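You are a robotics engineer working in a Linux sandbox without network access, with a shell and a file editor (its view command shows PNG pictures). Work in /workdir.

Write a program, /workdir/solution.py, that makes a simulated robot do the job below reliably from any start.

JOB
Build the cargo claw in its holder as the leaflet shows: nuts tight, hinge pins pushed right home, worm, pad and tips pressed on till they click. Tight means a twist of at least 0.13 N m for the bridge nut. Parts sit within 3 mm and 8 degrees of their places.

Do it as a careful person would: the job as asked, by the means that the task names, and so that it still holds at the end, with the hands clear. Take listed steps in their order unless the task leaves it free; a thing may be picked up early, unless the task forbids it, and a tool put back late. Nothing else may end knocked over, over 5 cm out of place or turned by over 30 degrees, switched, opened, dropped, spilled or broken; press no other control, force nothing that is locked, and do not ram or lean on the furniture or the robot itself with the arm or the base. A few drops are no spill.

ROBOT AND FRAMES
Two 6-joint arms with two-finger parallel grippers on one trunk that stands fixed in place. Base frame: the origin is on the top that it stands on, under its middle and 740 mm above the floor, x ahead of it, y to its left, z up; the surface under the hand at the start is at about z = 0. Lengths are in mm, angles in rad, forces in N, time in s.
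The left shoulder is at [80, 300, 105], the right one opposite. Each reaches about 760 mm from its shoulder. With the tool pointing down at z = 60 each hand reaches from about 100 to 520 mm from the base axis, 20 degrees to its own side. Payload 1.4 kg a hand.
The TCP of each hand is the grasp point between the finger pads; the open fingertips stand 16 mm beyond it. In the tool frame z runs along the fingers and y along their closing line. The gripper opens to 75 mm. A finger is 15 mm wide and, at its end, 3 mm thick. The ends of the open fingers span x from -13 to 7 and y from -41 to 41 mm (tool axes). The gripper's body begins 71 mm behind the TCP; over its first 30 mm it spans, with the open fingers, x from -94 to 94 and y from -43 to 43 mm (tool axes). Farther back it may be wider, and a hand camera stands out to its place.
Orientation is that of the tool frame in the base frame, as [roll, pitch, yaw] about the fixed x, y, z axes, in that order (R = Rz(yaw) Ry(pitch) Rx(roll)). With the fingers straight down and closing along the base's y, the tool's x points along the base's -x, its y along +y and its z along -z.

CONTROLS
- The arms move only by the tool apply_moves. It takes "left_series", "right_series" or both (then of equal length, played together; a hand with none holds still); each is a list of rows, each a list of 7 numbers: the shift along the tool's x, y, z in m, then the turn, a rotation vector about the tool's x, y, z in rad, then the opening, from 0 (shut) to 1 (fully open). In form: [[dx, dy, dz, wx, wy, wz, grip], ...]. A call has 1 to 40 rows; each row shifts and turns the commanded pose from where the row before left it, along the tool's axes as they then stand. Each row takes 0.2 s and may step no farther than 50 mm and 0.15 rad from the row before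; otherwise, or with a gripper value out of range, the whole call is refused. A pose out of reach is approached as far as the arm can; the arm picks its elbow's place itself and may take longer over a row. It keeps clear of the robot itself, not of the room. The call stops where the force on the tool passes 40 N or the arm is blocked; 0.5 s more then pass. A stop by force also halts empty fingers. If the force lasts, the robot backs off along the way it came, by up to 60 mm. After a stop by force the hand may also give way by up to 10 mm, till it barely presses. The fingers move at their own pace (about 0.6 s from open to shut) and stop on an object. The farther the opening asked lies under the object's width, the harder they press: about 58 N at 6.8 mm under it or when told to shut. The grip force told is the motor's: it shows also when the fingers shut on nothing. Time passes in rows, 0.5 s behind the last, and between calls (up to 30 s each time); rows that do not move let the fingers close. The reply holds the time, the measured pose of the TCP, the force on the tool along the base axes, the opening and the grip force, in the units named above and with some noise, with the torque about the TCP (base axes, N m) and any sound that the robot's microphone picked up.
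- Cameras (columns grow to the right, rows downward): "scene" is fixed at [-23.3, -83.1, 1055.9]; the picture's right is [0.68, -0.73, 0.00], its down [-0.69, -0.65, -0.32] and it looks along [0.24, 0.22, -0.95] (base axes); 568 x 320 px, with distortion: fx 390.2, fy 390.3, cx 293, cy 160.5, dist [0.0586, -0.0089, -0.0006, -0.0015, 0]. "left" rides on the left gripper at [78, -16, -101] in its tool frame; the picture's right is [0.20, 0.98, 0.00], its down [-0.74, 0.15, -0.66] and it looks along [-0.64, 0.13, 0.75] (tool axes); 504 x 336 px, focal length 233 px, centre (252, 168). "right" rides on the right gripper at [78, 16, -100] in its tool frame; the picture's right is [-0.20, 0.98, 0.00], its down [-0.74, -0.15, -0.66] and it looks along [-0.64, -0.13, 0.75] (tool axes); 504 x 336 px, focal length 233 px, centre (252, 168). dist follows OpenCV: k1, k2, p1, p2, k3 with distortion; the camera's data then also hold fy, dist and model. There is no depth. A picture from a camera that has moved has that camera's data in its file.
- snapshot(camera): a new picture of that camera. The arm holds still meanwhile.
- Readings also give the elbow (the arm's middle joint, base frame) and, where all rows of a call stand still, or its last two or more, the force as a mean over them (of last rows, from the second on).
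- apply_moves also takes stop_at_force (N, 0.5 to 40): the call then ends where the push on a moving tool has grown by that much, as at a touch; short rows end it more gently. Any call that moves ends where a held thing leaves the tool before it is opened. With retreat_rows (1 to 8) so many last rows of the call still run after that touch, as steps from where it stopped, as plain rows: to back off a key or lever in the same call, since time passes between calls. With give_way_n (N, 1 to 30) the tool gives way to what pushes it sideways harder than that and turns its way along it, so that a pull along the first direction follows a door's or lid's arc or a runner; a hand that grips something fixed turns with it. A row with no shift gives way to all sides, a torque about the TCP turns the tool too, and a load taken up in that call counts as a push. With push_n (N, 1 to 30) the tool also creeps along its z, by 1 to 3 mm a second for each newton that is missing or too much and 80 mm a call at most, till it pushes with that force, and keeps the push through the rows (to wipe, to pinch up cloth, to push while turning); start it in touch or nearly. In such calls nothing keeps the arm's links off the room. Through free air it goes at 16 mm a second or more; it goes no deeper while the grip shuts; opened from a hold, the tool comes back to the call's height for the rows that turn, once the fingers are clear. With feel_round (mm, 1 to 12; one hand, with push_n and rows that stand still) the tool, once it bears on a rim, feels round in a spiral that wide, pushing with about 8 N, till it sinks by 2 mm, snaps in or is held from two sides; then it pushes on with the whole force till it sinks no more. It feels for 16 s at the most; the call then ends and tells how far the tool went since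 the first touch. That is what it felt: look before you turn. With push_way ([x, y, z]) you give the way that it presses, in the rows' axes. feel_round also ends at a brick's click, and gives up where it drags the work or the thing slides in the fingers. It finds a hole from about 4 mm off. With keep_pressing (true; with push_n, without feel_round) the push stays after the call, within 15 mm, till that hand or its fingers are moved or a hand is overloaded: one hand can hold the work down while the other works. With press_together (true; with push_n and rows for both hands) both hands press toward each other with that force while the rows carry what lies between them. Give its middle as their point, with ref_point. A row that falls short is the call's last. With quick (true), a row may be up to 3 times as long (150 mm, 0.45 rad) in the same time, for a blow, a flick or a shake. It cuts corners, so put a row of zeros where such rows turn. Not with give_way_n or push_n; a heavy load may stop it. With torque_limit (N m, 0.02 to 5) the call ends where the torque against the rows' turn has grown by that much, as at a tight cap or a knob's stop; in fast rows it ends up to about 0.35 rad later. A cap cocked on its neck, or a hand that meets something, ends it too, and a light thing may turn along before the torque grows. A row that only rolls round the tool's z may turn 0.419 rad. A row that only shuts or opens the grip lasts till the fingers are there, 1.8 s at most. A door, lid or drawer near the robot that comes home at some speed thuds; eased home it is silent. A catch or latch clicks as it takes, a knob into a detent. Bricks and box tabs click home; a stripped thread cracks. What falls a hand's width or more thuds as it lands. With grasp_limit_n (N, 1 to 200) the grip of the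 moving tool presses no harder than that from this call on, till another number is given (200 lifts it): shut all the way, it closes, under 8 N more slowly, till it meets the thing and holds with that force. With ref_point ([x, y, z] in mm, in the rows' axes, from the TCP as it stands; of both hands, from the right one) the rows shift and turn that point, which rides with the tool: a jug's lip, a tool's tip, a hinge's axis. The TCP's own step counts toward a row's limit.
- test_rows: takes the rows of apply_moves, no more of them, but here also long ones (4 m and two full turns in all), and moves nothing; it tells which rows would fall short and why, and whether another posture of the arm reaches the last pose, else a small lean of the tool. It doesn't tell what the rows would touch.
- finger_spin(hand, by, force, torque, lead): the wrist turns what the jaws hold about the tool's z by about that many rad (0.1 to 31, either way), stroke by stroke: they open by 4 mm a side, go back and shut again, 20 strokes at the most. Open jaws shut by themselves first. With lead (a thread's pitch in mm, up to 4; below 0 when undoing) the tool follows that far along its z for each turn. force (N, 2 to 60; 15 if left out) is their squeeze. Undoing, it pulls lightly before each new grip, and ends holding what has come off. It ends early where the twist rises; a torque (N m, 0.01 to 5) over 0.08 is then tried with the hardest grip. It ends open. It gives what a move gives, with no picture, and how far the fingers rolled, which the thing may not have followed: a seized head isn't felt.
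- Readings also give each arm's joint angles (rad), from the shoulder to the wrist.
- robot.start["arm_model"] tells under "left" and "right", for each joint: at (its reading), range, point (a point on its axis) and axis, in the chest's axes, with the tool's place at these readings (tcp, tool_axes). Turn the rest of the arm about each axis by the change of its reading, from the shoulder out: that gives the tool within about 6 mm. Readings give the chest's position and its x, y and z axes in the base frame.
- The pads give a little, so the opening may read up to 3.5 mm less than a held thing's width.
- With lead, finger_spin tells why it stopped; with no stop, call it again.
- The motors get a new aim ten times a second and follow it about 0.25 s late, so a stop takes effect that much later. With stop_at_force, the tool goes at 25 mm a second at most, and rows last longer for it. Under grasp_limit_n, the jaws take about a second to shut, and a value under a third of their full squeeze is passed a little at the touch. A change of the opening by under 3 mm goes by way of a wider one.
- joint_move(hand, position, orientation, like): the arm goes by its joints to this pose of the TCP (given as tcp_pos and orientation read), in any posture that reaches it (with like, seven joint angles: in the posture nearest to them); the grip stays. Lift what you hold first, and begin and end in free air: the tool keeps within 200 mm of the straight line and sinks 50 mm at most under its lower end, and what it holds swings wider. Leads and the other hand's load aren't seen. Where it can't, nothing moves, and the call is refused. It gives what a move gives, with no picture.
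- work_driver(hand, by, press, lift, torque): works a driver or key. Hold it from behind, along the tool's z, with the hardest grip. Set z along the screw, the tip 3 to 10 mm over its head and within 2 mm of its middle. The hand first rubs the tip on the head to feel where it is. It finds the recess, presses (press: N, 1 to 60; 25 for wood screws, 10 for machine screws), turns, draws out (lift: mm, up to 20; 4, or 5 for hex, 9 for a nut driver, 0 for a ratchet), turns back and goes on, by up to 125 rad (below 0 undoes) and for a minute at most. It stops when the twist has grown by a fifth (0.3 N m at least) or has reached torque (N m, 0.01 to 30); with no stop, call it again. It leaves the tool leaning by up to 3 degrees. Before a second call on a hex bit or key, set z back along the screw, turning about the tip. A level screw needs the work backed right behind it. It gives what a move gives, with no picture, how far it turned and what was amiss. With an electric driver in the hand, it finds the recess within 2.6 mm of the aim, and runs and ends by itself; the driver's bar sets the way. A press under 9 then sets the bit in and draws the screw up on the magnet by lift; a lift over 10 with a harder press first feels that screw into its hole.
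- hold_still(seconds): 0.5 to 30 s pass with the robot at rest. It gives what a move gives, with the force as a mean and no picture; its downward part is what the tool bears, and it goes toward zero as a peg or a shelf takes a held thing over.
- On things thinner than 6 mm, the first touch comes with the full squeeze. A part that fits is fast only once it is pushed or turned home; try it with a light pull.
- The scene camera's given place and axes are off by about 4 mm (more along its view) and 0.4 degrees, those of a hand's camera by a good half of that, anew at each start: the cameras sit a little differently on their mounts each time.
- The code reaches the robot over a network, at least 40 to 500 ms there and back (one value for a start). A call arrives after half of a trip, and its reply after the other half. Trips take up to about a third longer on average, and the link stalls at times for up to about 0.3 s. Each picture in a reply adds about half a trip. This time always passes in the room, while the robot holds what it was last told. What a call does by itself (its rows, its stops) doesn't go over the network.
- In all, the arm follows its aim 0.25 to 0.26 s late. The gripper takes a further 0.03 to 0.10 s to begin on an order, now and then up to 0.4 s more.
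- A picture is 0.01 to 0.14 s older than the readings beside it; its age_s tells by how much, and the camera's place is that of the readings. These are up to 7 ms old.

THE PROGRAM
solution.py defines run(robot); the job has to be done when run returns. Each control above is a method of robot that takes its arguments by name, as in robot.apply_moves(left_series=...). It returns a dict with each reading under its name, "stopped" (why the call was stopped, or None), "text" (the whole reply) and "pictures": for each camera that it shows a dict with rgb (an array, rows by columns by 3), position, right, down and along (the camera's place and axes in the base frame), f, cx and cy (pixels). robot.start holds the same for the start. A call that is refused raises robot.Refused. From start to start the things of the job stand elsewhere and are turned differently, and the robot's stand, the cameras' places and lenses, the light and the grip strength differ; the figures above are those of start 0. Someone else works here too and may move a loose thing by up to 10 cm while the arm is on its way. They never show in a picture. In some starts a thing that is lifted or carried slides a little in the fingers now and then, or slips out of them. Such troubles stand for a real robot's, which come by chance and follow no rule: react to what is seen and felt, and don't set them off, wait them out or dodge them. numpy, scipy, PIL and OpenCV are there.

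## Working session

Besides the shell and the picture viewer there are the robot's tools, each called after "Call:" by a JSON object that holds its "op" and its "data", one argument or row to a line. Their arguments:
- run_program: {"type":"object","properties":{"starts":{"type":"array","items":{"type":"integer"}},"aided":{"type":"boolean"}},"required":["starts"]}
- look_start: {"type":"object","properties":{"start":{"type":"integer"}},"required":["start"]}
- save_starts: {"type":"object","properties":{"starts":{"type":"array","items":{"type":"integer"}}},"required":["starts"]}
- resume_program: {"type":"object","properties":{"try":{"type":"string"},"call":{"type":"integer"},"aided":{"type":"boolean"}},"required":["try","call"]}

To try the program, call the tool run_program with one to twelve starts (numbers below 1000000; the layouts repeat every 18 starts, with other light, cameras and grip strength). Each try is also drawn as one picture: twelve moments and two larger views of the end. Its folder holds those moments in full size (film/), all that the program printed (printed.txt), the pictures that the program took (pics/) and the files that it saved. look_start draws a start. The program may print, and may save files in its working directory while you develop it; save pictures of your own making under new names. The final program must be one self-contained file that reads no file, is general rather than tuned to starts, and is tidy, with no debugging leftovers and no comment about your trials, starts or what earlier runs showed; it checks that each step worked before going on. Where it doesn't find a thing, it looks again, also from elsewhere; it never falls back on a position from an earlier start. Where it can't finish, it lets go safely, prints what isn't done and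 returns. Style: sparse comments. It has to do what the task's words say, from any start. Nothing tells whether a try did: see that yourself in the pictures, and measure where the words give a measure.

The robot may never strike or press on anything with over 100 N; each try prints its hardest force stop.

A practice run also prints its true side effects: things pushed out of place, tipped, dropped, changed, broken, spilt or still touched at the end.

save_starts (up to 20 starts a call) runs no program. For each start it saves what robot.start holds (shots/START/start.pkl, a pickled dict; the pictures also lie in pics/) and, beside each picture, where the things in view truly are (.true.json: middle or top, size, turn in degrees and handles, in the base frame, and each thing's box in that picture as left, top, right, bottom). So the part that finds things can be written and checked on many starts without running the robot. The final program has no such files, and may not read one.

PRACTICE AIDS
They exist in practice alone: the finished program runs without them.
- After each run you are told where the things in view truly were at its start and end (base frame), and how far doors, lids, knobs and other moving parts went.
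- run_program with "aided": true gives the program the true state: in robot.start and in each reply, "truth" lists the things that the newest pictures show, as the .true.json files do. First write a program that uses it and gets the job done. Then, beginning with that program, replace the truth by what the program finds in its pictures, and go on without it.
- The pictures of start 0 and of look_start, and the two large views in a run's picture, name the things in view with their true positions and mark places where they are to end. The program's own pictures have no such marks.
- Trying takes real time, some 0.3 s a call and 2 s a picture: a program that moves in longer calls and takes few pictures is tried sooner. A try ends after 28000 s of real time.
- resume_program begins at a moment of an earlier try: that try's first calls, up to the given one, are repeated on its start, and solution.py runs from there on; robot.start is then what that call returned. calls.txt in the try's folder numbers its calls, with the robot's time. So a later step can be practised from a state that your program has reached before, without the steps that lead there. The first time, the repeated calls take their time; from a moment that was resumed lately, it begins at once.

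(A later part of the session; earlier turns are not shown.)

```bash
cd /workdir; cat src/d_arm.py
```

```text
# ---------------------------------------------------------------- the arms

class Setback(Exception):
    """A step went wrong in a way that a fresh look and another try may mend."""


class Belief:
    """Mean and covariance of all the small unknowns: the arms' errors and the poses of things."""

    def __init__(self):
        self.x, self.P = np.zeros(0), np.zeros((0, 0))

    def add(self, mean, sd):
        first = len(self.x)
        self.x = np.r_[self.x, np.ones(6) * mean]
        self.P = np.pad(self.P, (0, 6))
        self.P[first:, first:] = np.diag((np.ones(6) * sd) ** 2)
        return slice(first, first + 6)

    def reset(self, block, cov):
        self.x[block] = self.P[block] = self.P[:, block] = 0
        self.P[block, block] = cov

    def fade(self, block, keep, sd):
        self.x[block] *= keep
        self.P[block] *= keep
        self.P[:, block] *= keep
        self.P[block, block] += np.diag(sd ** 2) * (1 - keep ** 2)

    def loosen(self, block, cov):
        self.P[block, block] += cov

    def tie(self, block, H):
        """Adds H @ x to a block."""
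        F = np.eye(len(self.x))
        F[block] += H
        self.x, self.P = F @ self.x, F @ self.P @ F.T

    def learn(self, h, change, sd):
        """Takes in one reading, which puts h @ x higher by change."""
        gain = self.P @ h / (h @ self.P @ h + sd ** 2)
        self.x += gain * change
        self.P -= np.outer(gain, h @ self.P)

    def absorb(self, H, before, change, after):
        """Takes in that H @ x has moved by change and its covariance has shrunk from before to after."""
        K = np.linalg.solve(before, H @ self.P).T
        self.x += K @ change
        self.P -= K @ (before - after) @ K.T
        self.P = (self.P + self.P.T) / 2


class Linkage:
    """An arm's kinematics. Its angles are heading, shoulder, elbow, wrist pitch, wrist tilt and roll."""

    def __init__(self, model, chest):
        real = [i for i, (low, high) in enumerate(model["range"]) if high > low]
        at, span, P, A = (np.array(model[k], float)[real] for k in ("at", "range", "point", "axis"))
        P += chest
        tool = frame(Rotation.from_matrix(np.array(model["tool_axes"]).T).as_matrix(), np.add(model["tcp"], chest))
        wrist = P[5] + unit(A[5]) * ((P[4] - P[5]) @ unit(A[5]))
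        ahead = np.cross(A[1], UP)
        self.base = P[0] * [1, 1, 0]
        plane = (np.array([P[1], P[2], P[3], wrist]) - self.base) @ np.array([ahead, UP]).T
        self.shoulder, self.lengths = plane[0], norm(np.diff(plane, axis=0), axis=1)
        self.wrist = apply(inv(tool), wrist)
        now = self.solve(tool)
        signs = np.sign((self.chain(now)[2] * A).sum(1))
        self.limits = np.sort(now[:, None] + signs[:, None] * (span - at[:, None]))
        self.limits[2, 0] = 0.12

    def points(self, q):
        """Shoulder, elbow, wrist pitch joint and wrist, for one set of angles or many."""
        pitch = np.cumsum(q[..., 1:4], axis=-1)
        steps = np.stack([np.sin(pitch), np.cos(pitch)], -1) * self.lengths[:, None]
        r, z = np.moveaxis(self.shoulder + np.cumsum(np.insert(steps, 0, 0, axis=-2), axis=-2), -1, 0)
        return self.base + np.stack([r * np.cos(q[..., :1]), r * np.sin(q[..., :1]), z], -1)

    def pose(self, q):
        R = spin(2, q[..., 0]) @ spin(1, q[..., 1:4].sum(-1)) @ spin(0, q[..., 4]) @ spin(2, q[..., 5])
        return frame(R, self.points(q)[..., 3, :] - R @ self.wrist)

    def chain(self, q):
        """The tool's pose, and a point and the axis of each joint."""
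        T, P, M = self.pose(q), self.points(q), spin(2, q[0]) @ spin(1, q[1:4].sum())
        return T, np.vstack([self.base, P, P[3]]), np.array([UP, M[:, 1], M[:, 1], M[:, 1], M[:, 0], T[:3, 2]])

    def solve(self, T):
        """Angles for one or many tool poses; nan where the arm is too short."""
        R = T[..., :3, :3]
        W = T[..., :3, 3] + R @ self.wrist - self.base
        heading = np.arctan2(W[..., 1], W[..., 0])
        c, s = np.cos(heading)[..., None], np.sin(heading)[..., None]
        ahead, side = c * R[..., 0, :] + s * R[..., 1, :], c * R[..., 1, :] - s * R[..., 0, :]
        pitch = np.arctan2(ahead[..., 2], R[..., 2, 2]) % (2 * np.pi)
        r = np.hypot(W[..., 0], W[..., 1]) - self.shoulder[0] - self.lengths[2] * np.sin(pitch)
        z = W[..., 2] - self.shoulder[1] - self.lengths[2] * np.cos(pitch)
        a, b = self.lengths[:2]
        bend = (r * r + z * z - a * a - b * b) / (2 * a * b)
        elbow = np.arccos(np.where(abs(bend) < 1, bend, np.nan))
        shoulder = np.arctan2(r, z) - np.arctan2(b * np.sin(elbow), a + b * np.cos(elbow))
        return np.stack([heading, shoulder, elbow, pitch - shoulder - elbow, -np.arcsin(np.clip(side[..., 2], -1, 1)),
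                         np.arctan2(side[..., 0], side[..., 1])], -1)

    def room(self, q):
        """How far the angles keep from the joints' ends."""
        return np.nan_to_num(np.minimum(q - self.limits[:, 0], self.limits[:, 1] - q).min(-1), nan=-1)

    @staticmethod
    def load(q):
        """Rough torques of the arm's own weight, in N m."""
        upper, fore, hand = np.moveaxis(np.sin(np.cumsum(q[..., 1:4], axis=-1)), -1, 0)
        wrist = hand * (1.0 + 0.5 * np.cos(q[..., 4]))
        tilt = 0.5 * np.sin(q[..., 4]) * np.cos(q[..., 1:4].sum(-1))
        return np.stack([0 * tilt, 8.6 * upper + 5.2 * fore + wrist, 5.2 * fore + wrist, wrist, tilt, 0 * tilt], -1)


def camera_pose(data):
    axes = np.array([data["right"], data["down"], data["along"]]).T
    return frame(Rotation.from_matrix(axes).as_matrix(), data["position"])


def leeway(way, across, along, tilt, roll):
    """Weights that make one unit of each of these errors of a pose, given in mm and degrees."""
    weight, A = np.zeros((6, 6)), np.outer(way, way)
    weight[:3, :3], weight[3:, 3:] = (np.eye(3) - A) / across + A / along, np.degrees((np.eye(3) - A) / tilt + A / roll)
    return weight


class Arm:
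    """One arm: where it truly is, and how to move it in spite of its soft, sticky joints."""

    DRIFT = np.array([1.5, 1.5, 2, 3, 3, 3]) / 1000
    FLEX = np.array([1, 1.35, 2, 6, 14, 10]) / 1000
    FRICTION = np.array([[5.5, 4.5, 18, 13, 11, 10], [4.7, 8.5, 10, 13, 10, 9]]) / 1000
    FRICTION_PER_LOAD = np.array([[0, 2.3, 0, 0, 0, 0], [0, 1.2, 0, 0, 0, 0]]) / 1000
    SCATTER = np.array([1.5, 2.4, 2.6, 1.9, 1.6, 2]) / 1000
    JITTER = 0.0007
    HOME = shift(338, 0, 115) @ turn_y(180)
    STIFFNESS = np.array([80, 80, 80, 10, 10, 10])
    WIDEST = 75.0

    def __init__(self, robot, name, belief):
        self.robot, self.name, self.belief = robot, name, belief
        self.link = Linkage(robot.start["arm_model"][name], np.array(robot.start["chest position"], float))
        self.offset = belief.add(np.array([0, 0, 10, 14, 0, 0]) / 1000, np.array([25, 12, 15, 30, 32, 30]) / 1000)
        self.play = belief.add(np.array([-3, -1, -0.5, -1.5, -2, -3]) / 1000, np.array([1, 0.7, 0.7, 1.5, 1.5, 2]) / 1000)
        self.sag = belief.add(np.array([0, 0.3, 0, 6, 14, 0]) / 1000, np.array([0, 0.7, 0.9, 2, 4, 0]) / 1000)
        self.drift, self.flex, self.strain = belief.add(0, self.DRIFT), belief.add(0, self.FLEX / 2), np.zeros(6)
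        self.jitter = belief.add(0, self.JITTER)
        self.stand = belief.add(0, np.array([1, 1, 1.5, 0.004, 0.005, 0.001]))
        self.mount = belief.add(0, np.array([1.8, 1.8, 3, 0.005, 0.005, 0.005]))
        self.way, self.q, self.held = np.zeros(6), self.link.solve(moved(self.HOME, self.link.base)), None
        # The readings are zeroed at the home pose: there the joints' errors leave the TCP in place.
        T, G = self.place()
        G[:, self.stand] = G[:, self.drift] = G[:, self.jitter] = 0
        belief.tie(self.stand, np.vstack([skew(T[:3, 3]) @ G[3:] - G[:3], 0 * G[3:]]))
        self.q, self.trim = None, np.zeros((2, 6))
        self.read(robot.start)
        self.aim, self.opening, self.clicked, self.refuge = self.q.copy(), self.width, False, None
        self.lens, self.camera_sums = None, 0.01 * np.eye(6, 8)

    def read(self, reply):
        get = lambda key: np.array(reply[f"{self.name}_{key}"], float)
        self.note(frame(Rotation.from_euler("xyz", get("orientation")).as_matrix(), get("tcp_pos")))
        self.width, self.force, self.moment = float(get("grip_width")), get("contact_force"), get("moment")
        self.squeeze, self.clock = float(get("finger_force")), reply["clock"]
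        strain = self.jacobian(self.tool()[:3, 3]).T @ np.r_[self.force / 1000, self.moment] * np.clip(norm(self.force) / 1.5 - 1.6, 0, 1)
        self.belief.fade(self.flex, np.exp(-norm(strain - self.strain)), self.FLEX / 2)
        self.strain = strain

    def note(self, T):
        q = self.link.solve(T)
        if self.q is not None:
            self.way = np.clip(self.way + (q - self.q) * (abs(q - self.q) > 0.002) / 0.004, -1, 1)
            self.belief.fade(self.drift, np.exp(-norm(q - self.q) / 0.5), self.DRIFT)
            self.belief.fade(self.jitter, np.exp(-norm(q - self.q) / 0.001), np.full(6, self.JITTER))
        self.q = q

    def bend(self, q):
        """How far the links stand from the readings q when the tool touches nothing."""
        x = self.belief.x
        return x[self.offset] + x[self.drift] + x[self.jitter] + x[self.play] * self.way + x[self.sag] * self.link.load(q)

    def true_angles(self):
        return self.q + self.bend(self.q) + (self.FLEX + self.belief.x[self.flex]) * self.strain

    def footing(self):
        return shift(*self.link.base) @ twist(self.belief.x[self.stand]) @ shift(*-self.link.base)

    def tool(self, q=None):
        return self.footing() @ self.link.pose(self.true_angles() if q is None else q + self.bend(q))

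    def joints_for(self, T):
        """The readings at which the tool truly has the pose, or the poses, T."""
        q = self.link.solve(inv(self.footing()) @ T)
        return q - self.bend(q)

    def lens_pose(self):
        return self.lens @ twist(self.belief.x[self.mount])

    def place(self):
        """The tool's pose, and its world twist per change of the belief."""
        T, P, A = self.link.chain(self.true_angles())
        J, G = np.vstack([np.cross(P, A).T, A.T]), np.zeros((6, len(self.belief.x)))
        G[:, self.offset] = G[:, self.drift] = G[:, self.jitter] = J
        G[:, self.play], G[:, self.sag] = J * self.way, J * self.link.load(self.q)
        G[:, self.flex] = J * self.strain
        G[:, self.stand] = adjoint(shift(*self.link.base))
        return self.footing() @ T, G

    def camera(self):
        T, G = self.place()
        C = T @ self.lens_pose()
        G[:, self.mount] = adjoint(C)
        return C, G

    def jacobian(self, point):
        """Shift of a point that rides with the tool, and turn of the tool, per turn of each joint."""
        _, P, A = self.link.chain(self.true_angles())
        return np.vstack([np.cross(A, apply(inv(self.footing()), point) - P).T, A.T])

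    def hear(self, reply):
        for sound in re.findall("snap|click|pop", " ".join(re.findall("heard:.*", reply.get("text", "")))):
            self.clicked = sound != "pop"
        if notes(reply.get("text", "")): log("    NOTE", self.name, notes(reply["text"]))  #dev
        return reply

    def snapshot(self):
        data = self.hear(self.robot.snapshot(camera=self.name))["pictures"][self.name]
        T = self.link.pose(self.q)
        if self.lens is None:
            self.lens = inv(T) @ camera_pose(data)
        # The camera's given pose has steady errors in tool and base axes; the rest is creep since the last reading.
        off = untwist(inv(T) @ camera_pose(data) @ inv(self.lens)).reshape(2, 3).T
        A = np.c_[np.eye(3), T[:3, :3].T]
        gain = A @ inv(self.camera_sums[:, :6])
        creep = (off - gain @ self.camera_sums[:, 6:]).T
        if (norm(creep, axis=1) > np.sqrt(1 + np.trace(gain @ A.T)) * np.array([0.9, 0.004])).any():
            log("    crept", creep.ravel() * [1, 1, 1, 1000, 1000, 1000])  #dev
            self.note(T @ twist(creep.ravel()))
        else:
            self.camera_sums += A.T @ np.c_[A, off]
        return Picture(data)

    def play_rows(self, rows, **options):
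        reply = self.hear(self.robot.apply_moves(**{self.name + "_series": rows}, **options))
        self.read(reply)
        return not reply["stopped"] and "out of reach" not in reply["text"]

    def sync(self, q):
        """Sets the commanded pose outright; rows only step from it, and a stop of either arm changes it."""
        self.aim, T = self.within_limits(q), self.link.pose(self.within_limits(q))
        try:
            self.read(self.hear(self.robot.joint_move(hand=self.name, position=T[:3, 3].tolist(),
                                                      orientation=Rotation.from_matrix(T[:3, :3]).as_euler("xyz").tolist())))
        except self.robot.Refused:
            log("    SYNC refused")  #dev
            pass

    def rows(self, aims, opening):
        poses = self.link.pose(np.array([self.aim, *aims]))
        steps = [untwist(inv(a) @ b) for a, b in zip(poses, poses[1:])]
        return [[*(s[:3] / 1000).tolist(), *s[3:].tolist(), float(np.clip(opening / self.WIDEST, 0, 1))] for s in steps]

    def spaced(self, aims):
        """The aims, with more between them where a row would be too long."""
        out = []
        for a, b in zip([self.aim, *aims], aims):
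            step = untwist(inv(self.link.pose(a)) @ self.link.pose(b))
            n = int(max(norm(step[:3]) / 44, norm(step[3:]) / 0.147)) + 1
            out += [a + (b - a) * k / n for k in range(1, n + 1)]
        return out

    def send(self, aims, opening=None, **options):
        """Plays commanded angles as rows. Tells whether all of them ran."""
        self.opening = self.opening if opening is None else opening
        aims = self.spaced(aims)
        for first in range(0, len(aims), 40):
            part = aims[first:first + 40]
            if not self.play_rows(self.rows(part, self.opening), **options):
                self.sync(self.q)
                return False
            self.aim = part[-1]
        return True

    def admits(self, T):
        """Whether the robot's own guard lets the tool come down to T, with some room for the aim's lead."""
        q = self.within_limits(self.joints_for(moved(T, 16 * unit((self.link.base - T[:3, 3]) * [1, 1, 0]))))
        above = np.r_[q[0], -0.2, 1.1, 1.6, q[4:]]
        rows = self.rows([*np.linspace(self.aim, above, 7)[1:], *np.linspace(above, q, 7)[1:]], self.opening)
        short = re.search(r"fall short: row ([\d, ]+)", self.robot.test_rows(**{self.name + "_series": rows})["text"])
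        return not short or str(len(rows)) not in re.findall(r"\d+", short[1])

    def lead(self, change, q):
        """How far the aim must run ahead, against friction, for the joints to move by change at the angles q."""
        back, forth = (self.FRICTION[k] + self.trim[k] + self.FRICTION_PER_LOAD[k] * self.link.load(q) for k in (0, 1))
        return np.where(change > 0, forth, back) * np.tanh(change / 0.002)

    def within_limits(self, q):
        return np.clip(q, self.link.limits[:, 0] + 0.004, self.link.limits[:, 1] - 0.004)

    def resample(self, path, speed):
        """Angles along a path from here, one a row, at about speed mm/s and easing out."""
        dense = [self.q]
        for q in path:
            n = int(abs(q - dense[-1]).max() / 0.04) + 1
            dense += list(dense[-1] + (q - dense[-1]) * np.arange(1, n + 1)[:, None] / n)
        poses = self.link.pose(np.array(dense))
        steps = [untwist(inv(a) @ b) for a, b in zip(poses, poses[1:])]
        time = np.cumsum([0] + [max(norm(s[:3]) / speed, norm(s[3:]) / min(0.62, speed / 150)) + 1e-6 for s in steps])
        n = int(time[-1] / 0.2 + 0.8) + 1
        pace = np.minimum(np.minimum(np.arange(1, n + 1), np.arange(n, 0, -1)) / 1.7, 1)
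        at = np.cumsum(pace) / pace.sum() * time[-1]
        return np.array([np.interp(at, time, joint) for joint in np.transpose(dense)]).T

    def follow(self, path, speed=190, opening=None, rest=1):
        """Moves through a list of angles, as they will be read."""
        path = self.resample(path, speed)
        aims = list(self.within_limits(path + self.lead(np.diff(np.vstack([self.q, path]), axis=0), path)))
        return self.send(aims + aims[-1:] * rest, opening)

    def line(self, goal, start=None):
        """Angles along a straight line to a true tool pose."""
        start = self.tool() if start is None else start
        step = untwist(inv(start) @ goal)
        n = int(norm(step[:3]) / 15 + norm(step[3:]) / 0.1) + 1
        return self.joints_for(np.array([start @ twist(step * k / n) for k in range(1, n + 1)]))

    def wait(self, rows=1, opening=None):
        return self.send([self.aim] * rows, opening)

    def shut(self, newtons=200):
        self.opening = 0
        self.play_rows(self.rows([self.aim] * 2, 0), grasp_limit_n=newtons)

    def strain_for(self, q, force, point, torque=0):
        """How far the aim must lie past the angles q for a point that rides with the tool to bear on something."""
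        T, P, A = self.link.chain(q)
        return (np.cross(A, apply(T, point) - P) @ force / 1000 + A @ UP * torque) * (1 / self.STIFFNESS + self.FLEX)

    def push(self, force, point, rows=3):
        """Presses with a force at a point that rides with the tool and bears on something."""
        q = self.joints_for(self.tool())
        change = self.strain_for(q, force, point)
        aim = self.within_limits(q + change + self.lead(change / 10, q))
        return self.send([self.aim + (aim - self.aim) * k / rows for k in range(1, rows + 1)] + [aim])

    def rock(self, force, sides, point):
        """Presses at a point that is held from all sides, while a sideways force goes round twice."""
        q, turn = self.joints_for(self.tool()), np.linspace(0, 4 * np.pi, 17)
        swell = np.minimum(np.minimum(turn, turn[::-1]) / 1.5, 1)
        strains = [self.strain_for(q, force + side, point) for side in (swell * [np.cos(turn), np.sin(turn)]).T @ sides]
        aims = self.within_limits(q + strains + self.lead(np.diff(strains, axis=0, prepend=0), q))
        return self.send([(self.aim + aims[0]) / 2, *aims, aims[-1]])

    def sweep(self, poses, force, point, **options):
        """Goes through true tool poses, one a row, while pressing with a force."""
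        Q = self.joints_for(poses)
        aims = Q + self.lead(np.diff(np.vstack([self.q, Q]), axis=0), Q) + [self.strain_for(q, force, point) for q in Q]
        return self.send([*self.within_limits(aims), self.within_limits(aims[-1])], **options)

    def relax(self):
        """Takes the load off the tool."""
        q = self.joints_for(self.tool())
        aim = self.within_limits(q + 0.5 * self.lead(q - self.q, q))
        return self.send([(self.aim + aim) / 2, aim])

    def error(self, goal, point):
        """The shift of a point that rides with the tool, and the turn, that lead to a tool pose."""
        T = self.tool()
        return np.r_[apply(goal, point) - apply(T, point), rotvec(goal[:3, :3] @ T[:3, :3].T)]

    def choose(self, goal, point, weight):
        """The turns toward a tool pose of those joints that will get there most exactly."""
        error, J = weight @ self.error(goal, point), weight @ self.jacobian(apply(self.tool(), point))
        scatter, best = (J * J).sum(0) * self.SCATTER ** 2, (np.inf, None)
        for chosen in itertools.product((0, 1), repeat=6):
            part = J * chosen
            change = np.linalg.solve(part.T @ part + 25 * np.eye(6), part.T @ error)
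            cost = norm(error - J @ change) ** 2 + 0.8 * scatter @ chosen
            if any(chosen) and cost < best[0] and self.link.room(self.q + change) > 0.005:
                best = cost, change
        if best[1] is None:
            raise Setback("the arm cannot get there")
        return best[1]

    def creep(self, change, preload=0):
        """Turns some joints slowly. The others are held, against as much of a preload as their friction bears."""
        start = self.joints_for(self.tool())
        held = np.clip(preload, 0.6 * self.lead(-np.ones(6), start), 0.6 * self.lead(np.ones(6), start))
        lead, n = np.where(change == 0, held, self.lead(np.sign(change), start)), 2 + int(abs(change).max() / 0.02)
        aims = [start + 0.7 * lead] + [start + lead + change * min(k / n, 1) for k in range(1, n + 2)]
        if not self.send(list(self.within_limits(np.array(aims)))):
            raise Setback("the arm cannot get there")
        return self.q - start

    def nudge(self, goal, point, weight):
        """One correction toward a tool pose; what it falls short by tells of the joints' friction."""
        change, free = self.choose(goal, point, weight), norm(self.force) < 3
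        went = self.creep(change)
        if free and norm(self.force) < 3:
            self.trim[(change > 0) * 1, range(6)] += 0.4 * np.clip((change - went) * np.sign(change), -0.005, 0.005)
            self.trim = np.clip(0.98 * self.trim, -0.003, 0.006)
        log("      nudge", (change * 1000).round(1), (went * 1000).round(1))  #dev
        if free and norm(self.force) < 3 and abs(change - went)[:3].max() > 0.013:
            log("    DESYNC")  #dev
            self.sync(self.q)

    def settle(self, goal, point, weight, tries=3):
        for _ in range(tries):
            if norm(weight @ self.error(goal, point)) > 1:
                self.nudge(goal, point, weight)

    def advance(self, way, point, mm):
        """Moves a point that rides with the tool a short way, by few joints. Returns how far it went."""
        T = self.tool()
        change = self.choose(moved(T, 3 * way), point, leeway(way, 0.5, 0.5, 1.5, 1.5))
        change *= mm / max(way @ self.jacobian(apply(T, point))[:3] @ change, 1.5)
        went = self.creep(change, self.strain_for(self.q, 3 * way, point))
        log("      advance", (change * 1000).round(1), (went * 1000).round(1))  #dev
        return way @ (apply(self.tool(), point) - apply(T, point))
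```

```bash
cd /workdir; cat src/f_world.py src/f_zfallen.py src/g_space.py
```

```text
# ---------------------------------------------------------------- where the things are

def lying(kind, T, mm, deg, sink=0.01):
    """Covariance of a thing that rests at T and is unsure in its place and heading alone."""
    A = adjoint(frame(T[:3, :3].T))
    return A @ spread([mm, mm, sink], [0.01, 0.01, 0.01 if kind.round and abs(T[2, 2]) > 0.9 else deg]) @ A.T


class Thing:
    """A shape with an uncertain pose on the table, on another thing or in a hand."""

    def __init__(self, belief, kind, T, cov):
        self.belief, self.kind, self.block = belief, kind, belief.add(0, 0)
        self.shape, self.middle, self.radius = kind.shape, kind.middle, kind.radius
        self.seat = self.width = self.grip = self.exit = None
        self.score, self.shown, self.suspect = 1, 0, False
        self.put(None, T, cov)

    def put(self, parent, T, cov):
        self.parent, self.origin = parent, T
        self.belief.reset(self.block, cov)

    def local(self):
        return self.origin @ twist(self.belief.x[self.block])

    def place(self):
        """The pose, and its world twist per change of the belief."""
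        W, G = self.parent.place() if self.parent else (np.eye(4), np.zeros((6, len(self.belief.x))))
        W = W @ self.local()
        G[:, self.block] = adjoint(W)
        return W, G

    def centre(self):
        return apply(self.pose(), self.middle)

    def gap(self, other):
        return norm(self.centre() - other.centre())

    def pose(self):
        if self.parent is None:
            return self.local()
        return (self.parent.tool() if isinstance(self.parent, Arm) else self.parent.pose()) @ self.local()


class View:
    """A fresh picture of a hand camera, in which things can be measured."""

    def __init__(self, arm, things, pic=None):
        self.arm, self.things, self.belief = arm, things, arm.belief
        self.pic = pic or arm.snapshot()
        FITS.clear()  #dev

    def hand(self):
        T = inv(self.arm.lens_pose())
        return [(PALM, T)] + [(JAWS[s], T @ shift(0, s * self.arm.width / 2)) for s in JAWS]

    def others(self, thing, T):
        """The hand, and the things that lie before or behind the one at T."""
        eye, items = inv(self.arm.camera()[0]), self.hand()
        P = apply(T, thing.middle)
        for other in self.things:
            if other is not thing:
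                U = eye @ other.pose()
                Q = apply(U, other.middle)
                if rad(angle(P, Q)) < 1.2 * (thing.radius / norm(P) + other.radius / norm(Q)) + 0.05:
                    items.append((other.shape, U))
        return items

    def blur(self, thing, T):
        """Covariance of what a model's flaws make of a fitted pose; depth is the least sure."""
        P = apply(T, thing.middle)
        along, scale = T[:3, :3].T @ unit(P), norm(P) / self.pic.f
        cov = spread(0.15 * scale + 0.03, np.degrees(0.2 * scale / thing.radius))
        cov[:3, :3] += np.outer(along, along) * ((0.8 if thing.kind in PARTS else 0.12) * scale * norm(P) / thing.radius) ** 2
        A = adjoint(shift(*thing.middle))
        return A @ cov @ A.T

    def haze(self, part, T):
        """Covariance for what one picture hardly tells of a small part: its distance, and its tilt toward the camera."""
        P, A, cov = apply(T, part.middle), adjoint(shift(*part.middle)), np.zeros((6, 6))
        along = np.outer(*[unit(P) @ T[:3, :3]] * 2)
        cov[:3, :3], cov[3:, 3:] = along * (norm(P) / 12) ** 2, (np.eye(3) - along) * (2.5 * norm(P) / self.pic.f / part.radius) ** 2
        return A @ cov @ A.T

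    def fit(self, thing, slack=0):
        """Fits a thing about where it is believed to be, give or take a further covariance."""
        (C, eye), (W, G) = self.arm.camera(), thing.place()
        H, T = adjoint(inv(W)) @ (G - eye), inv(C) @ W
        cov, P = H @ self.belief.P @ H.T + self.blur(thing, T) + slack, apply(T, thing.middle)
        J = (np.eye(3) - np.outer(unit(P), unit(P))) @ T[:3, :3] @ np.c_[np.eye(3), -skew(thing.middle)]
        reach = 3 * np.sqrt(np.linalg.eigvalsh(J @ cov @ J.T)[-1]) * self.pic.f / max(P[2], 30)
        step = self.pic.spacing(thing, T)
        if reach > 5:
            fit = search_fit(self.pic, thing.shape, T, cov, self.others(thing, T), min(reach, 60), step=step)
        else:
            fit = Fit(self.pic, thing.shape, T, cov, self.others(thing, T), step=step)
        fit.H, fit.change = H, untwist(inv(T) @ fit.T)
        fit.before = cov + self.haze(thing, T) * (thing.kind in PARTS)
        fit.shown, fit.tinted, _, _, fit.bare = self.likeness(thing.kind, fit.T, self.others(thing, fit.T))
        fit.alike = fit.count > 15 and (fit.tinted > 0.5 or (fit.score > 0.55 and fit.bare < 0.35))
        return fit

    def take(self, fit):
        """Learns from a fit; the less so, the farther the linear model has had to stretch."""
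        stretch = min(0.3, 2 * norm(fit.change[3:]) + norm(fit.change[:3]) / 300)
        after = inv(inv(fit.before) + fit.info)
        self.belief.absorb(fit.H, fit.before, after @ np.linalg.solve(fit.cov, fit.change), after + stretch ** 2 * (fit.before - after))
        return stretch

    def measure(self, thing, score=0.45, surprise=6.0, again=True):
        """Fits a thing and, if the fit is good, learns from it."""
        fit = self.fit(thing)
        fit.good = fit.alike and fit.score > score and fit.surprise < surprise
        if again: FITS.append((thing, fit))  #dev
        if fit.good and self.take(fit) > 0.08 and again:
            self.measure(thing, score, surprise, False)
        return fit

    def measure_jaws(self):
        """Learns from the sight of the jaws' blades how the camera sits on the hand."""
        blades = Shape([s for side in JAWS for s in placed(shift(0, side * self.arm.width / 2), JAWS[side].solids[:4])])
        T, H = inv(self.arm.lens_pose()), np.zeros((6, len(self.belief.x)))
        H[:, self.arm.mount] = -adjoint(inv(T))
        cov = H @ self.belief.P @ H.T + spread(0.15, 0.1)
        fit = search_fit(self.pic, blades, T, cov, [(PALM, T)], 14)
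        if fit.score > 0.45 and fit.surprise < 6:
            self.belief.absorb(H, cov, untwist(inv(T) @ fit.T), fit.cov)
        return fit

    def sees(self, thing, margin=0):
        P = apply(inv(self.arm.camera()[0]) @ thing.pose(), thing.middle)
        return 40 < P[2] and norm(P) < 560 and self.pic.inside(self.pic.project(P), -margin * thing.radius * self.pic.f / P[2])

    def covered(self, things=None):
        """The pixels that the hand and the known things account for."""
        eye, mask = inv(self.arm.camera()[0]), np.zeros(self.pic.rgb.shape[:2], np.uint8)
        for shape, T in self.hand() + [(thing.shape, eye @ thing.pose()) for thing in (self.things if things is None else things)]:
            for V, _ in shape.solids:
                P = apply(T, V)
                if P[:, 2].min() > 20:
                    cv2.fillConvexPoly(mask, cv2.convexHull(np.round(self.pic.project(P)).astype(np.int32)), 1)
        return grown(mask, 2)

    def likeness(self, kind, T, others=(), covered=None):
        """How much of a thing at T is in sight, how much of that has its tints, how much of its surroundings
        is table, the middle of its leading tints, and how much of its place is table."""
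        P = apply(T, kind.shape.V)
        grid = self.pic.window(P)
        if grid.size < 18 or P[:, 2].min() < 20:
            return 0, 0, 0, None, 0
        rays, (u, v) = self.pic.rays(grid.reshape(-1, 2)), np.moveaxis(grid, -1, 0)
        depth, solid, _ = kind.shape.cast(T, rays)
        body, material = np.isfinite(depth).reshape(u.shape), kind.shape.material[solid].reshape(u.shape)
        plain = (first_hits(others, rays)[0] >= depth).reshape(u.shape) if covered is None else ~covered[v, u]
        tint, core, ring = self.pic.tints[v, u], grown(body, -1) & plain, grown(body, 3) & ~grown(body, 1) & plain
        leading = body & plain & (SHOWS[material] & kind.key).any(-1) & ~SHOWS[material, 0]
        if not core.any() or not leading.any():
            return 0, 0, 0, None, 0
        shown = (body & plain).sum() / body.sum() * self.pic.inside(self.pic.project(P), 0).mean()
        clean, bare = (tint[ring] == 0).sum() / (ring.sum() + 1), (tint[core] == 0).mean()
        return shown, SHOWS[material, tint][core].mean(), clean, grid[leading].mean(0), bare

    def ground(self, uv, height):
        """The point at some height that a pixel shows."""
        C = self.arm.camera()[0]
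        ray = C[:3, :3] @ self.pic.rays(np.asarray(uv, float))
        return C[:3, 3] + ray * (height - C[2, 3]) / min(ray[2], -0.05)

    def patches(self, kind, covered):
        """Middles of the unexplained patches that have a kind's tints and about its size."""
        mask = grown(grown(kind.key[self.pic.tints] & ~covered, -1), 1)
        _, _, boxes, middles = cv2.connectedComponentsWithStats(mask.astype(np.uint8))
        eye = self.arm.camera()[0][:3, 3]
        for (_, _, width, height, area), uv in zip(boxes[1:], middles[1:]):
            spot = self.ground(uv, 10)
            scale = norm(spot - eye) / self.pic.f / norm(self.pic.rays(uv))
            if norm(spot - eye) < min(520, 2 * eye[2]) and spot[0] > -40 and area > 15:
                if 0.3 < np.sqrt(area) * scale / kind.radius and max(width, height) * scale / kind.radius < 3.6:
                    yield uv

    def doubt(self, W):
        """Covariance of the camera's pose, as it shows in a thing at W."""
        H = adjoint(inv(W)) @ self.arm.camera()[1]
        return H @ self.belief.P @ H.T

    def guesses(self, kind, uv, covered):
        """The best fits of a kind, in any of its ways of lying, to the patch at uv."""
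        C, rough = self.arm.camera()[0], []
        for rest in kind.rests:
            middle = apply(rest, kind.middle)
            W = moved(rest, self.ground(uv, middle[2]) - middle)
            for last in (False, False, True)[kind in PARTS:]:
                shown, tinted, clean, at, _ = self.likeness(kind, inv(C) @ W, covered=covered)
                if at is not None and not last:
                    W = moved(W, self.ground(uv, middle[2]) - self.ground(at, middle[2]))
            rough.append((tinted * clean * (shown > 0.4), W))
        for rating, W in sorted(rough, key=lambda pair: -pair[0])[:3]:
            if rating > 0.3:
                probe, T = Thing(Belief(), kind, W, 0), inv(C) @ W
                cov = lying(kind, W, 3 + kind.radius / 6, 10, 1) + self.doubt(W)
                fit = search_fit(self.pic, kind.shape, T, cov, self.others(probe, T), 5 + kind.radius / 6, step=self.pic.spacing(probe, T))
                shown, tinted, clean = self.likeness(kind, fit.T, covered=covered)[:3]
                if shown > 0.6 and fit.count > 18 and fit.score > 0.55 and fit.score * tinted * clean > (0.5 if kind in PARTS else 0.36):
                    found, middle = C @ fit.T, apply(W, kind.middle)
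                    turn = rot(UP * rotvec(found[:3, :3] @ W[:3, :3].T)) @ W[:3, :3]
                    spot = self.ground(self.pic.project(apply(fit.T, kind.middle)), middle[2])
                    yield fit.score * tinted * clean, kind, frame(turn, spot - turn @ kind.middle)

    def adopt(self, kind, W):
        """Adds a thing at W if the picture bears it out."""
        thing = Thing(self.belief, kind, W, lying(kind, W, 15, 5))
        if self.measure(thing, 0.55, 4.5).good:
            self.things[:] = [old for old in self.things if old.parent or old.gap(thing) > 0.5 * min(kind.radius, old.radius)]
            self.things.append(thing)

    def discover(self, kinds, near=None):
        covered, eye = self.covered(), inv(self.arm.camera()[0])
        found = [guess for kind in kinds for uv in self.patches(kind, covered)
                 if near is None or norm(self.ground(uv, 10) - near) < 640 for guess in self.guesses(kind, uv, covered)]
        taken = []
        for _, kind, W in sorted(found, key=lambda guess: -guess[0]):
            P = apply(eye @ W, kind.middle)
            if all(rad(angle(P, other)) > 0.8 * radius / norm(other) for other, radius in taken):
                taken.append((P, kind.radius))
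                self.adopt(kind, W)

    def discover_fingers(self, rack):
        for slot in SLOTS:
            poses = rack.pose() @ slot @ RACK.turns
            probes = [Thing(self.belief, FINGER, W, lying(FINGER, W, 1.5, 1.5, 0.2) + spread(0.01, 1)) for W in poses
                      if not any(old.kind is FINGER and norm(old.pose()[:3, 3] - W[:3, 3]) < 20 for old in self.things)]
            fits = [(self.fit(probe), probe) for probe in probes if self.sees(probe)]
            fit, probe = max(fits, key=lambda pair: pair[0].score * pair[0].tinted, default=(None, None))
            if fit and fit.shown > 0.6 and fit.score > 0.5 and fit.tinted > 0.7:
                self.take(fit)
                self.things.append(probe)

    def study(self, kinds):
        """Measures the known things in sight, forgets loose ones that are gone, and adds new ones of some kinds."""
        for thing in sorted(self.things, key=lambda thing: -thing.radius):
            if thing.parent is None and self.sees(thing, thing.kind not in PARTS) and (thing.kind not in PARTS or self.sure()):
                fit = self.measure(thing)
                if thing.kind in PARTS and not fit.good and fit.shown > 0.75 and fit.bare > 0.5:
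                    self.things.remove(thing)
        for kind in (HOLDER, RACK):
            if not any(thing.kind is kind for thing in self.things):
                self.discover([kind])
        for thing in list(self.things):
            if thing.kind is RACK and self.sure():
                self.discover_fingers(thing)
            if thing.kind is HOLDER and self.sure():
                self.discover(kinds, thing.centre())

    def sure(self):
        """Whether the camera's tilt is known well enough to tell small things apart by their places."""
        return np.trace(self.doubt(np.eye(4))[3:5, 3:5]) < rad(1.2) ** 2
# ---------------------------------------------------------------- parts that have fallen

class Glimpse:
    """A kept picture, and those of its pixels that may show a kind and that the hand and some things do not explain."""

    def __init__(self, view, kind, things):
        self.pic, self.kind, self.camera = view.pic, kind, view.arm.camera()[0]
        self.scene = view.hand() + [(thing.shape, inv(self.camera) @ thing.pose()) for thing in things]
        width, height = self.pic.size
        rays = self.pic.rays(np.moveaxis(np.mgrid[0:height:2, 0:width:2][::-1], 0, -1).reshape(-1, 2) + 0.5)
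        hits = [first_hits(self.scene, some) for some in np.array_split(rays, 12)]
        depth, _, _, material, _ = (np.concatenate(column) for column in zip(*hits))
        depth = np.minimum(depth, self.camera[2, 3] / np.maximum(-rays @ self.camera[2, :3], 0.05))
        self.depth, material = (np.kron(a.reshape(-1, (width + 1) // 2), np.ones((2, 2), int))[:height, :width]
                                for a in (depth, material))
        tints = SHOWS[kind.shape.material[kind.shape.material != MATERIAL["hole"]]].any(0)
        odd = [(self.pic.tints == tint) & ~grown(SHOWS[material, tint], 3) for tint in np.flatnonzero(tints[1:]) + 1]
        self.odd, self.shows = grown(grown(np.any(odd, 0), -1), 1), tints[self.pic.tints]

    def spots(self):
        """About where the odd patches of the kind's leading tints and size lie."""
        leading = self.odd & self.kind.key[self.pic.tints]
        count, labels = cv2.connectedComponents(grown(leading, 3).astype(np.uint8))
        for label in range(1, count):
            v, u = np.nonzero((labels == label) & leading)
            uv, depth = np.c_[u, v], np.percentile(self.depth[v, u], 70) - 8
            size, P = depth / self.pic.f / self.kind.radius, self.pic.rays(uv.mean(0)) * depth
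            if 60 < norm(P) < 520 and len(u) > max(15, 0.06 / size ** 2) and np.ptp(uv, axis=0).max() * size < 3.2:
                yield apply(self.camera, P)

    def focus(self, spot):
        """Settles on the patch nearest to the line of sight of a spot. Tells whether there is one."""
        eye = self.camera[:3, 3]
        aside = lambda other: norm(np.cross(spot - eye, unit(other - eye)))
        self.spot = min(self.spots(), key=aside, default=None)
        if self.spot is None or aside(self.spot) > 20 + self.kind.radius / 2:
            return False
        P, pixels = apply(inv(self.camera), self.spot), np.argwhere(self.odd)[:, ::-1]
        self.pixels = pixels[norm(pixels - self.pic.project(P), axis=1) < (1.3 * self.kind.radius + 3) * self.pic.f / P[2]]
        v, u = distance_transform_edt(~grown(self.shows, 1), return_distances=False, return_indices=True)
        self.ways_in = np.stack([u - np.arange(u.shape[1]), v - np.arange(len(v))[:, None]], -1)
        return len(self.pixels) > 10

    def misfit(self, X, material):
        """How badly each of many sets of points covers the patch, in mm, and the shift that would help."""
        P = apply(inv(self.camera), X).astype(np.float32)
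        uv, scale = self.pic.project(P).astype(np.float32), P[:, :1, 2:] / self.pic.f
        u, v = np.moveaxis(np.clip(uv + 0.5, 0, self.pic.size - 1).astype(int), -1, 0)
        strays = self.ways_in[v, u] * scale * (self.pic.inside(uv) & (P[..., 2] < self.depth[v, u] + 6))[..., None]
        pixels = self.pixels[::len(self.pixels) // 50 + 1]
        unlike = np.float32(1e5) * ~SHOWS[material, self.pic.tints[pixels[:, 1:], pixels[:, :1]]]
        nearest = ((uv * uv).sum(-1)[:, None] - np.float32(2 * pixels) @ np.swapaxes(uv, 1, 2) + unlike).argmin(-1)
        bare = (pixels - np.take_along_axis(uv, nearest[..., None], 1)) * scale
        steps = np.stack([(some / np.maximum(norm(some, axis=2, keepdims=True) / 10, 1)).mean(1) for some in (strays, bare)])
        return sum(np.minimum(norm(some, axis=2), 10).mean(1) for some in (strays, bare)), steps.sum(0) @ self.camera[:3, :2].T

    def overlap(self, W):
        """The share of the patch and of the kind at W that agree."""
        T, (u, v) = inv(self.camera) @ W, self.pixels.T
        depth, solid, _ = self.kind.shape.cast(T, self.pic.rays(self.pixels))
        agreed = (np.isfinite(depth) & SHOWS[self.kind.shape.material[solid], self.pic.tints[v, u]]).sum()
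        grid = self.pic.window(apply(T, self.kind.shape.V), 1e5).reshape(-1, 2)
        (depth, solid, _), (u, v) = self.kind.shape.cast(T, self.pic.rays(grid)), grid.T
        wrong = ((depth < self.depth[v, u] + 6) & ~SHOWS[self.kind.shape.material[solid], self.pic.tints[v, u]]).sum()
        return agreed / (len(self.pixels) + wrong)


def meeting(glimpses):
    """The point nearest to the lines of sight of the patches of some glimpses."""
    weights = [1.03 * np.eye(3) - np.outer(*[unit(one.spot - one.camera[:3, 3])] * 2) for one in glimpses]
    return np.linalg.solve(sum(weights), sum(W @ one.spot for W, one in zip(weights, glimpses)))


def rough_poses(kind, glimpses, count=16):
    """The poses, in any attitude, that best cover the patches of some glimpses."""
    ups = []
    for tilt, way in itertools.product(range(0, 91 if kind is BUSH else 181, 30), range(0, 360, 30)):
        R = (turn_y(tilt) @ turn_z(way))[:3, :3]
        if all(((R @ kind.turns[:, :3, :3])[:, 2] @ other[2]).max() < 0.99 for other in ups):
            ups.append(R)
    R = np.array([spin(2, rad(heading)) @ up for up in ups for heading in range(0, 360, 20)
                  if heading < kind.period or abs(up[2, 2]) < 0.99])
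    skins = [(surface([solid], kind.radius / 4), MATERIAL[solid[1]]) for solid in kind.shape.solids if solid[1] != "hole"]
    points, material = np.vstack([X for X, _ in skins]), np.concatenate([[m] * len(X) for X, m in skins])
    W = frame(R, meeting(glimpses) - R @ points.mean(0))
    for keep in (2000, 2000, 600, 300, 100, 100, 100, count):
        costs, shifts = zip(*(one.misfit(apply(W, points), material) for one in glimpses))
        W = moved(W, 1.5 * np.mean(shifts, 0))[np.argsort(sum(costs))[:keep]]
    return W


def fine_pose(kind, glimpses, W):
    """Fits a pose to the edges in one glimpse after another. Returns a rating of it, and the pose."""
    cov = kind.about_middle(4, 12)
    for reach in (7, 3):
        scores = []
        for one in glimpses:
            T = inv(one.camera) @ W
            fit = search_fit(one.pic, kind.shape, T, cov, one.scene, reach, step=one.pic.spacing(kind, T))
            if fit.count > 15 and fit.score > 0.3:
                W, cov = one.camera @ fit.T, fit.cov + kind.about_middle(0.8, 2.5)
            scores.append(fit.score if fit.count > 15 else 0.4)
    sunk = max(-3 - apply(W, kind.shape.V)[:, 2].min(), 0)
    log("    fallen %.2f %.2f" % (np.mean(scores), np.mean([one.overlap(W) for one in glimpses])), apply(W, kind.middle), W[:3, 2], W[:3, 0], "sunk %.1f" % sunk)  #dev
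    return 0.7 * np.mean(scores) + 0.3 * np.mean([one.overlap(W) for one in glimpses]) - 0.02 * sunk, W


def fallen_pose(kind, glimpses):
    """The best rating of a pose in some glimpses, and that pose. The likeliest one is also tried end for end."""
    rated = [fine_pose(kind, glimpses, W) for W in rough_poses(kind, glimpses)]
    best = lambda: max(rated, key=lambda pair: pair[0])
    flips = [shift(*kind.middle) @ turn @ shift(*-kind.middle) for turn in (turn_x(180), turn_y(180), turn_z(180))]
    rated += [fine_pose(kind, glimpses, best()[1] @ flip) for flip in flips if kind is not BUSH]
    return best()
# ---------------------------------------------------------------- free space and ways through it

GIRTH = 38


class Terrain:
    """Height maps of the obstacles, grown by each of a few margins for the hand and for the arm's links.
    The claw's fingers overhang, so the hand is tested against their true shape."""

    MARGINS, LINK_MARGINS = (1, 2.5, 5, 10, 20), (5, 20)
    CORNER, SIZE = np.array([-300, -1000]), (1200, 2000)

    def __init__(self, solids, fingers):
        bulges = [apply(T, V) for T in fingers for V, _ in FINGER.shape.solids]
        self.fingers, self.beside_finger = fingers, self.heights(bulges, [20])[20]
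        self.maps = self.heights(solids, self.MARGINS) | self.heights(solids + bulges, np.add(self.LINK_MARGINS, GIRTH))

    def heights(self, solids, widths):
        maps = {width: np.zeros(self.SIZE, np.int16) for width in widths}
        for V in sorted(solids, key=lambda V: V[:, 2].max()):
            outline = cv2.convexHull(np.round(8 * (V[:, :2] - self.CORNER)[:, ::-1]).astype(np.int32))
            for width, heights in maps.items():
                top = int(4 * (V[:, 2].max() + width))
                cv2.fillConvexPoly(heights, outline, top, shift=3)
                cv2.polylines(heights, [outline], True, top, int(2 * width), shift=3)
        return {width: heights.ravel() for width, heights in maps.items()}

    def clearance(self, X, margins, girth, floor):
        """The widest margin that each set of balls keeps; from the table it keeps floor times as much."""
        at = np.clip(X[..., :2] - self.CORNER + 0.5, 0, np.subtract(self.SIZE, 1)).astype(np.int32)
        cell, z = at[..., 0] * self.SIZE[1] + at[..., 1], 4 * X[..., 2]
        clear, open_ = np.zeros(len(X)), np.arange(len(X))
        for margin in margins:
            heights = np.maximum(self.maps[girth + margin][cell[open_]], 4 * (girth + max(1.5, floor * margin)))
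            open_ = open_[(z[open_] > heights).all(1)]
            clear[open_] = margin
        if not girth:
            row, point = np.nonzero((z < self.beside_finger[cell]) & (clear > 0)[:, None])
            for T in self.fingers if len(row) else ():
                gaps = FINGER.shape.distances(apply(inv(T), X[row, point]))
                np.minimum.at(clear, row, gaps * (gaps > 1.3))
        return clear

    def around(self, arm, Q, points, floor=0.0):
        """The clearance of the forearm, and of points that ride with the tool, at each set of angles."""
        clear, share = np.zeros(len(Q)), np.linspace(0, 1, 9)[:, None]
        for first in range(0, len(Q), 200):
            q = Q[first:first + 200]
            P = arm.link.points(q)
            motor = P[:, 2:] - 52 * (spin(2, q[:, 0]) @ spin(1, q[:, 1:4].sum(1)))[:, None, :, 0]
            links = np.concatenate([P[:, 1:2] + share * (P[:, 2:3] - P[:, 1:2]), P[:, 3:], motor], 1)
            clear[first:first + 200] = np.minimum(self.clearance(apply(arm.tool(q), points), self.MARGINS, 0, floor),
                                                  self.clearance(links, self.LINK_MARGINS, GIRTH, floor))
        return clear

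    def route(self, arm, goal, points, rng):
        """Angles to pass on the way to goal, each with the least clearance of its leg."""
        ends = np.array([arm.q, goal])
        high = np.c_[ends[:, 0], [[-0.2, 1.1, 1.6]] * 2, ends[:, 4:]]
        vias = [ends + (high - ends) * share for share in (0.15, 0.35, 0.6, 1)]
        vias += [arm.within_limits(arm.joints_for(moved(arm.tool(ends), UP * rise))) for rise in (20, 45, 80)]
        vias = np.vstack(vias)
        vias = np.vstack([vias, np.repeat(vias, 2, axis=0) + rng.normal(0, 0.2, (2 * len(vias), 6))])
        vias = vias[arm.link.room(vias) > 0]
        nodes = np.vstack([ends, vias[self.around(arm, vias, points) > 0]])
        length = norm((nodes[:, None] - nodes) * [400, 400, 300, 240, 190, 110], axis=2)
        cost, clear = length + 120, {}
        while True:
            before = dijkstra(cost, indices=0, return_predecessors=True)[1]
            if before[1] < 0:
                return []
            path = [1]
            while path[0]:
                path.insert(0, before[path[0]])
            legs = list(zip(path, path[1:]))
            if all(leg in clear for leg in legs):
                return [(nodes[b], clear[a, b]) for a, b in legs]
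            for a, b in set(legs) - set(clear):
                n = int(length[a, b] / 12) + 2
                c = self.around(arm, nodes[a] + (nodes[b] - nodes[a]) * (np.arange(n)[:, None] + 0.5) / n, points, 3)
                clear[a, b] = c.min()
                # Only the first steps may graze something, if the arm already stands that close.
                excused = min(np.argmax(np.r_[c, 1] > 0), 4) * (a == 0)
                risk = length[a, b] * np.mean((20 / np.maximum(c, 1)) ** 1.3 - 1) + 3000 * excused
                cost[a, b] = 0 if (c == 0).sum() > excused else cost[a, b] + risk
```

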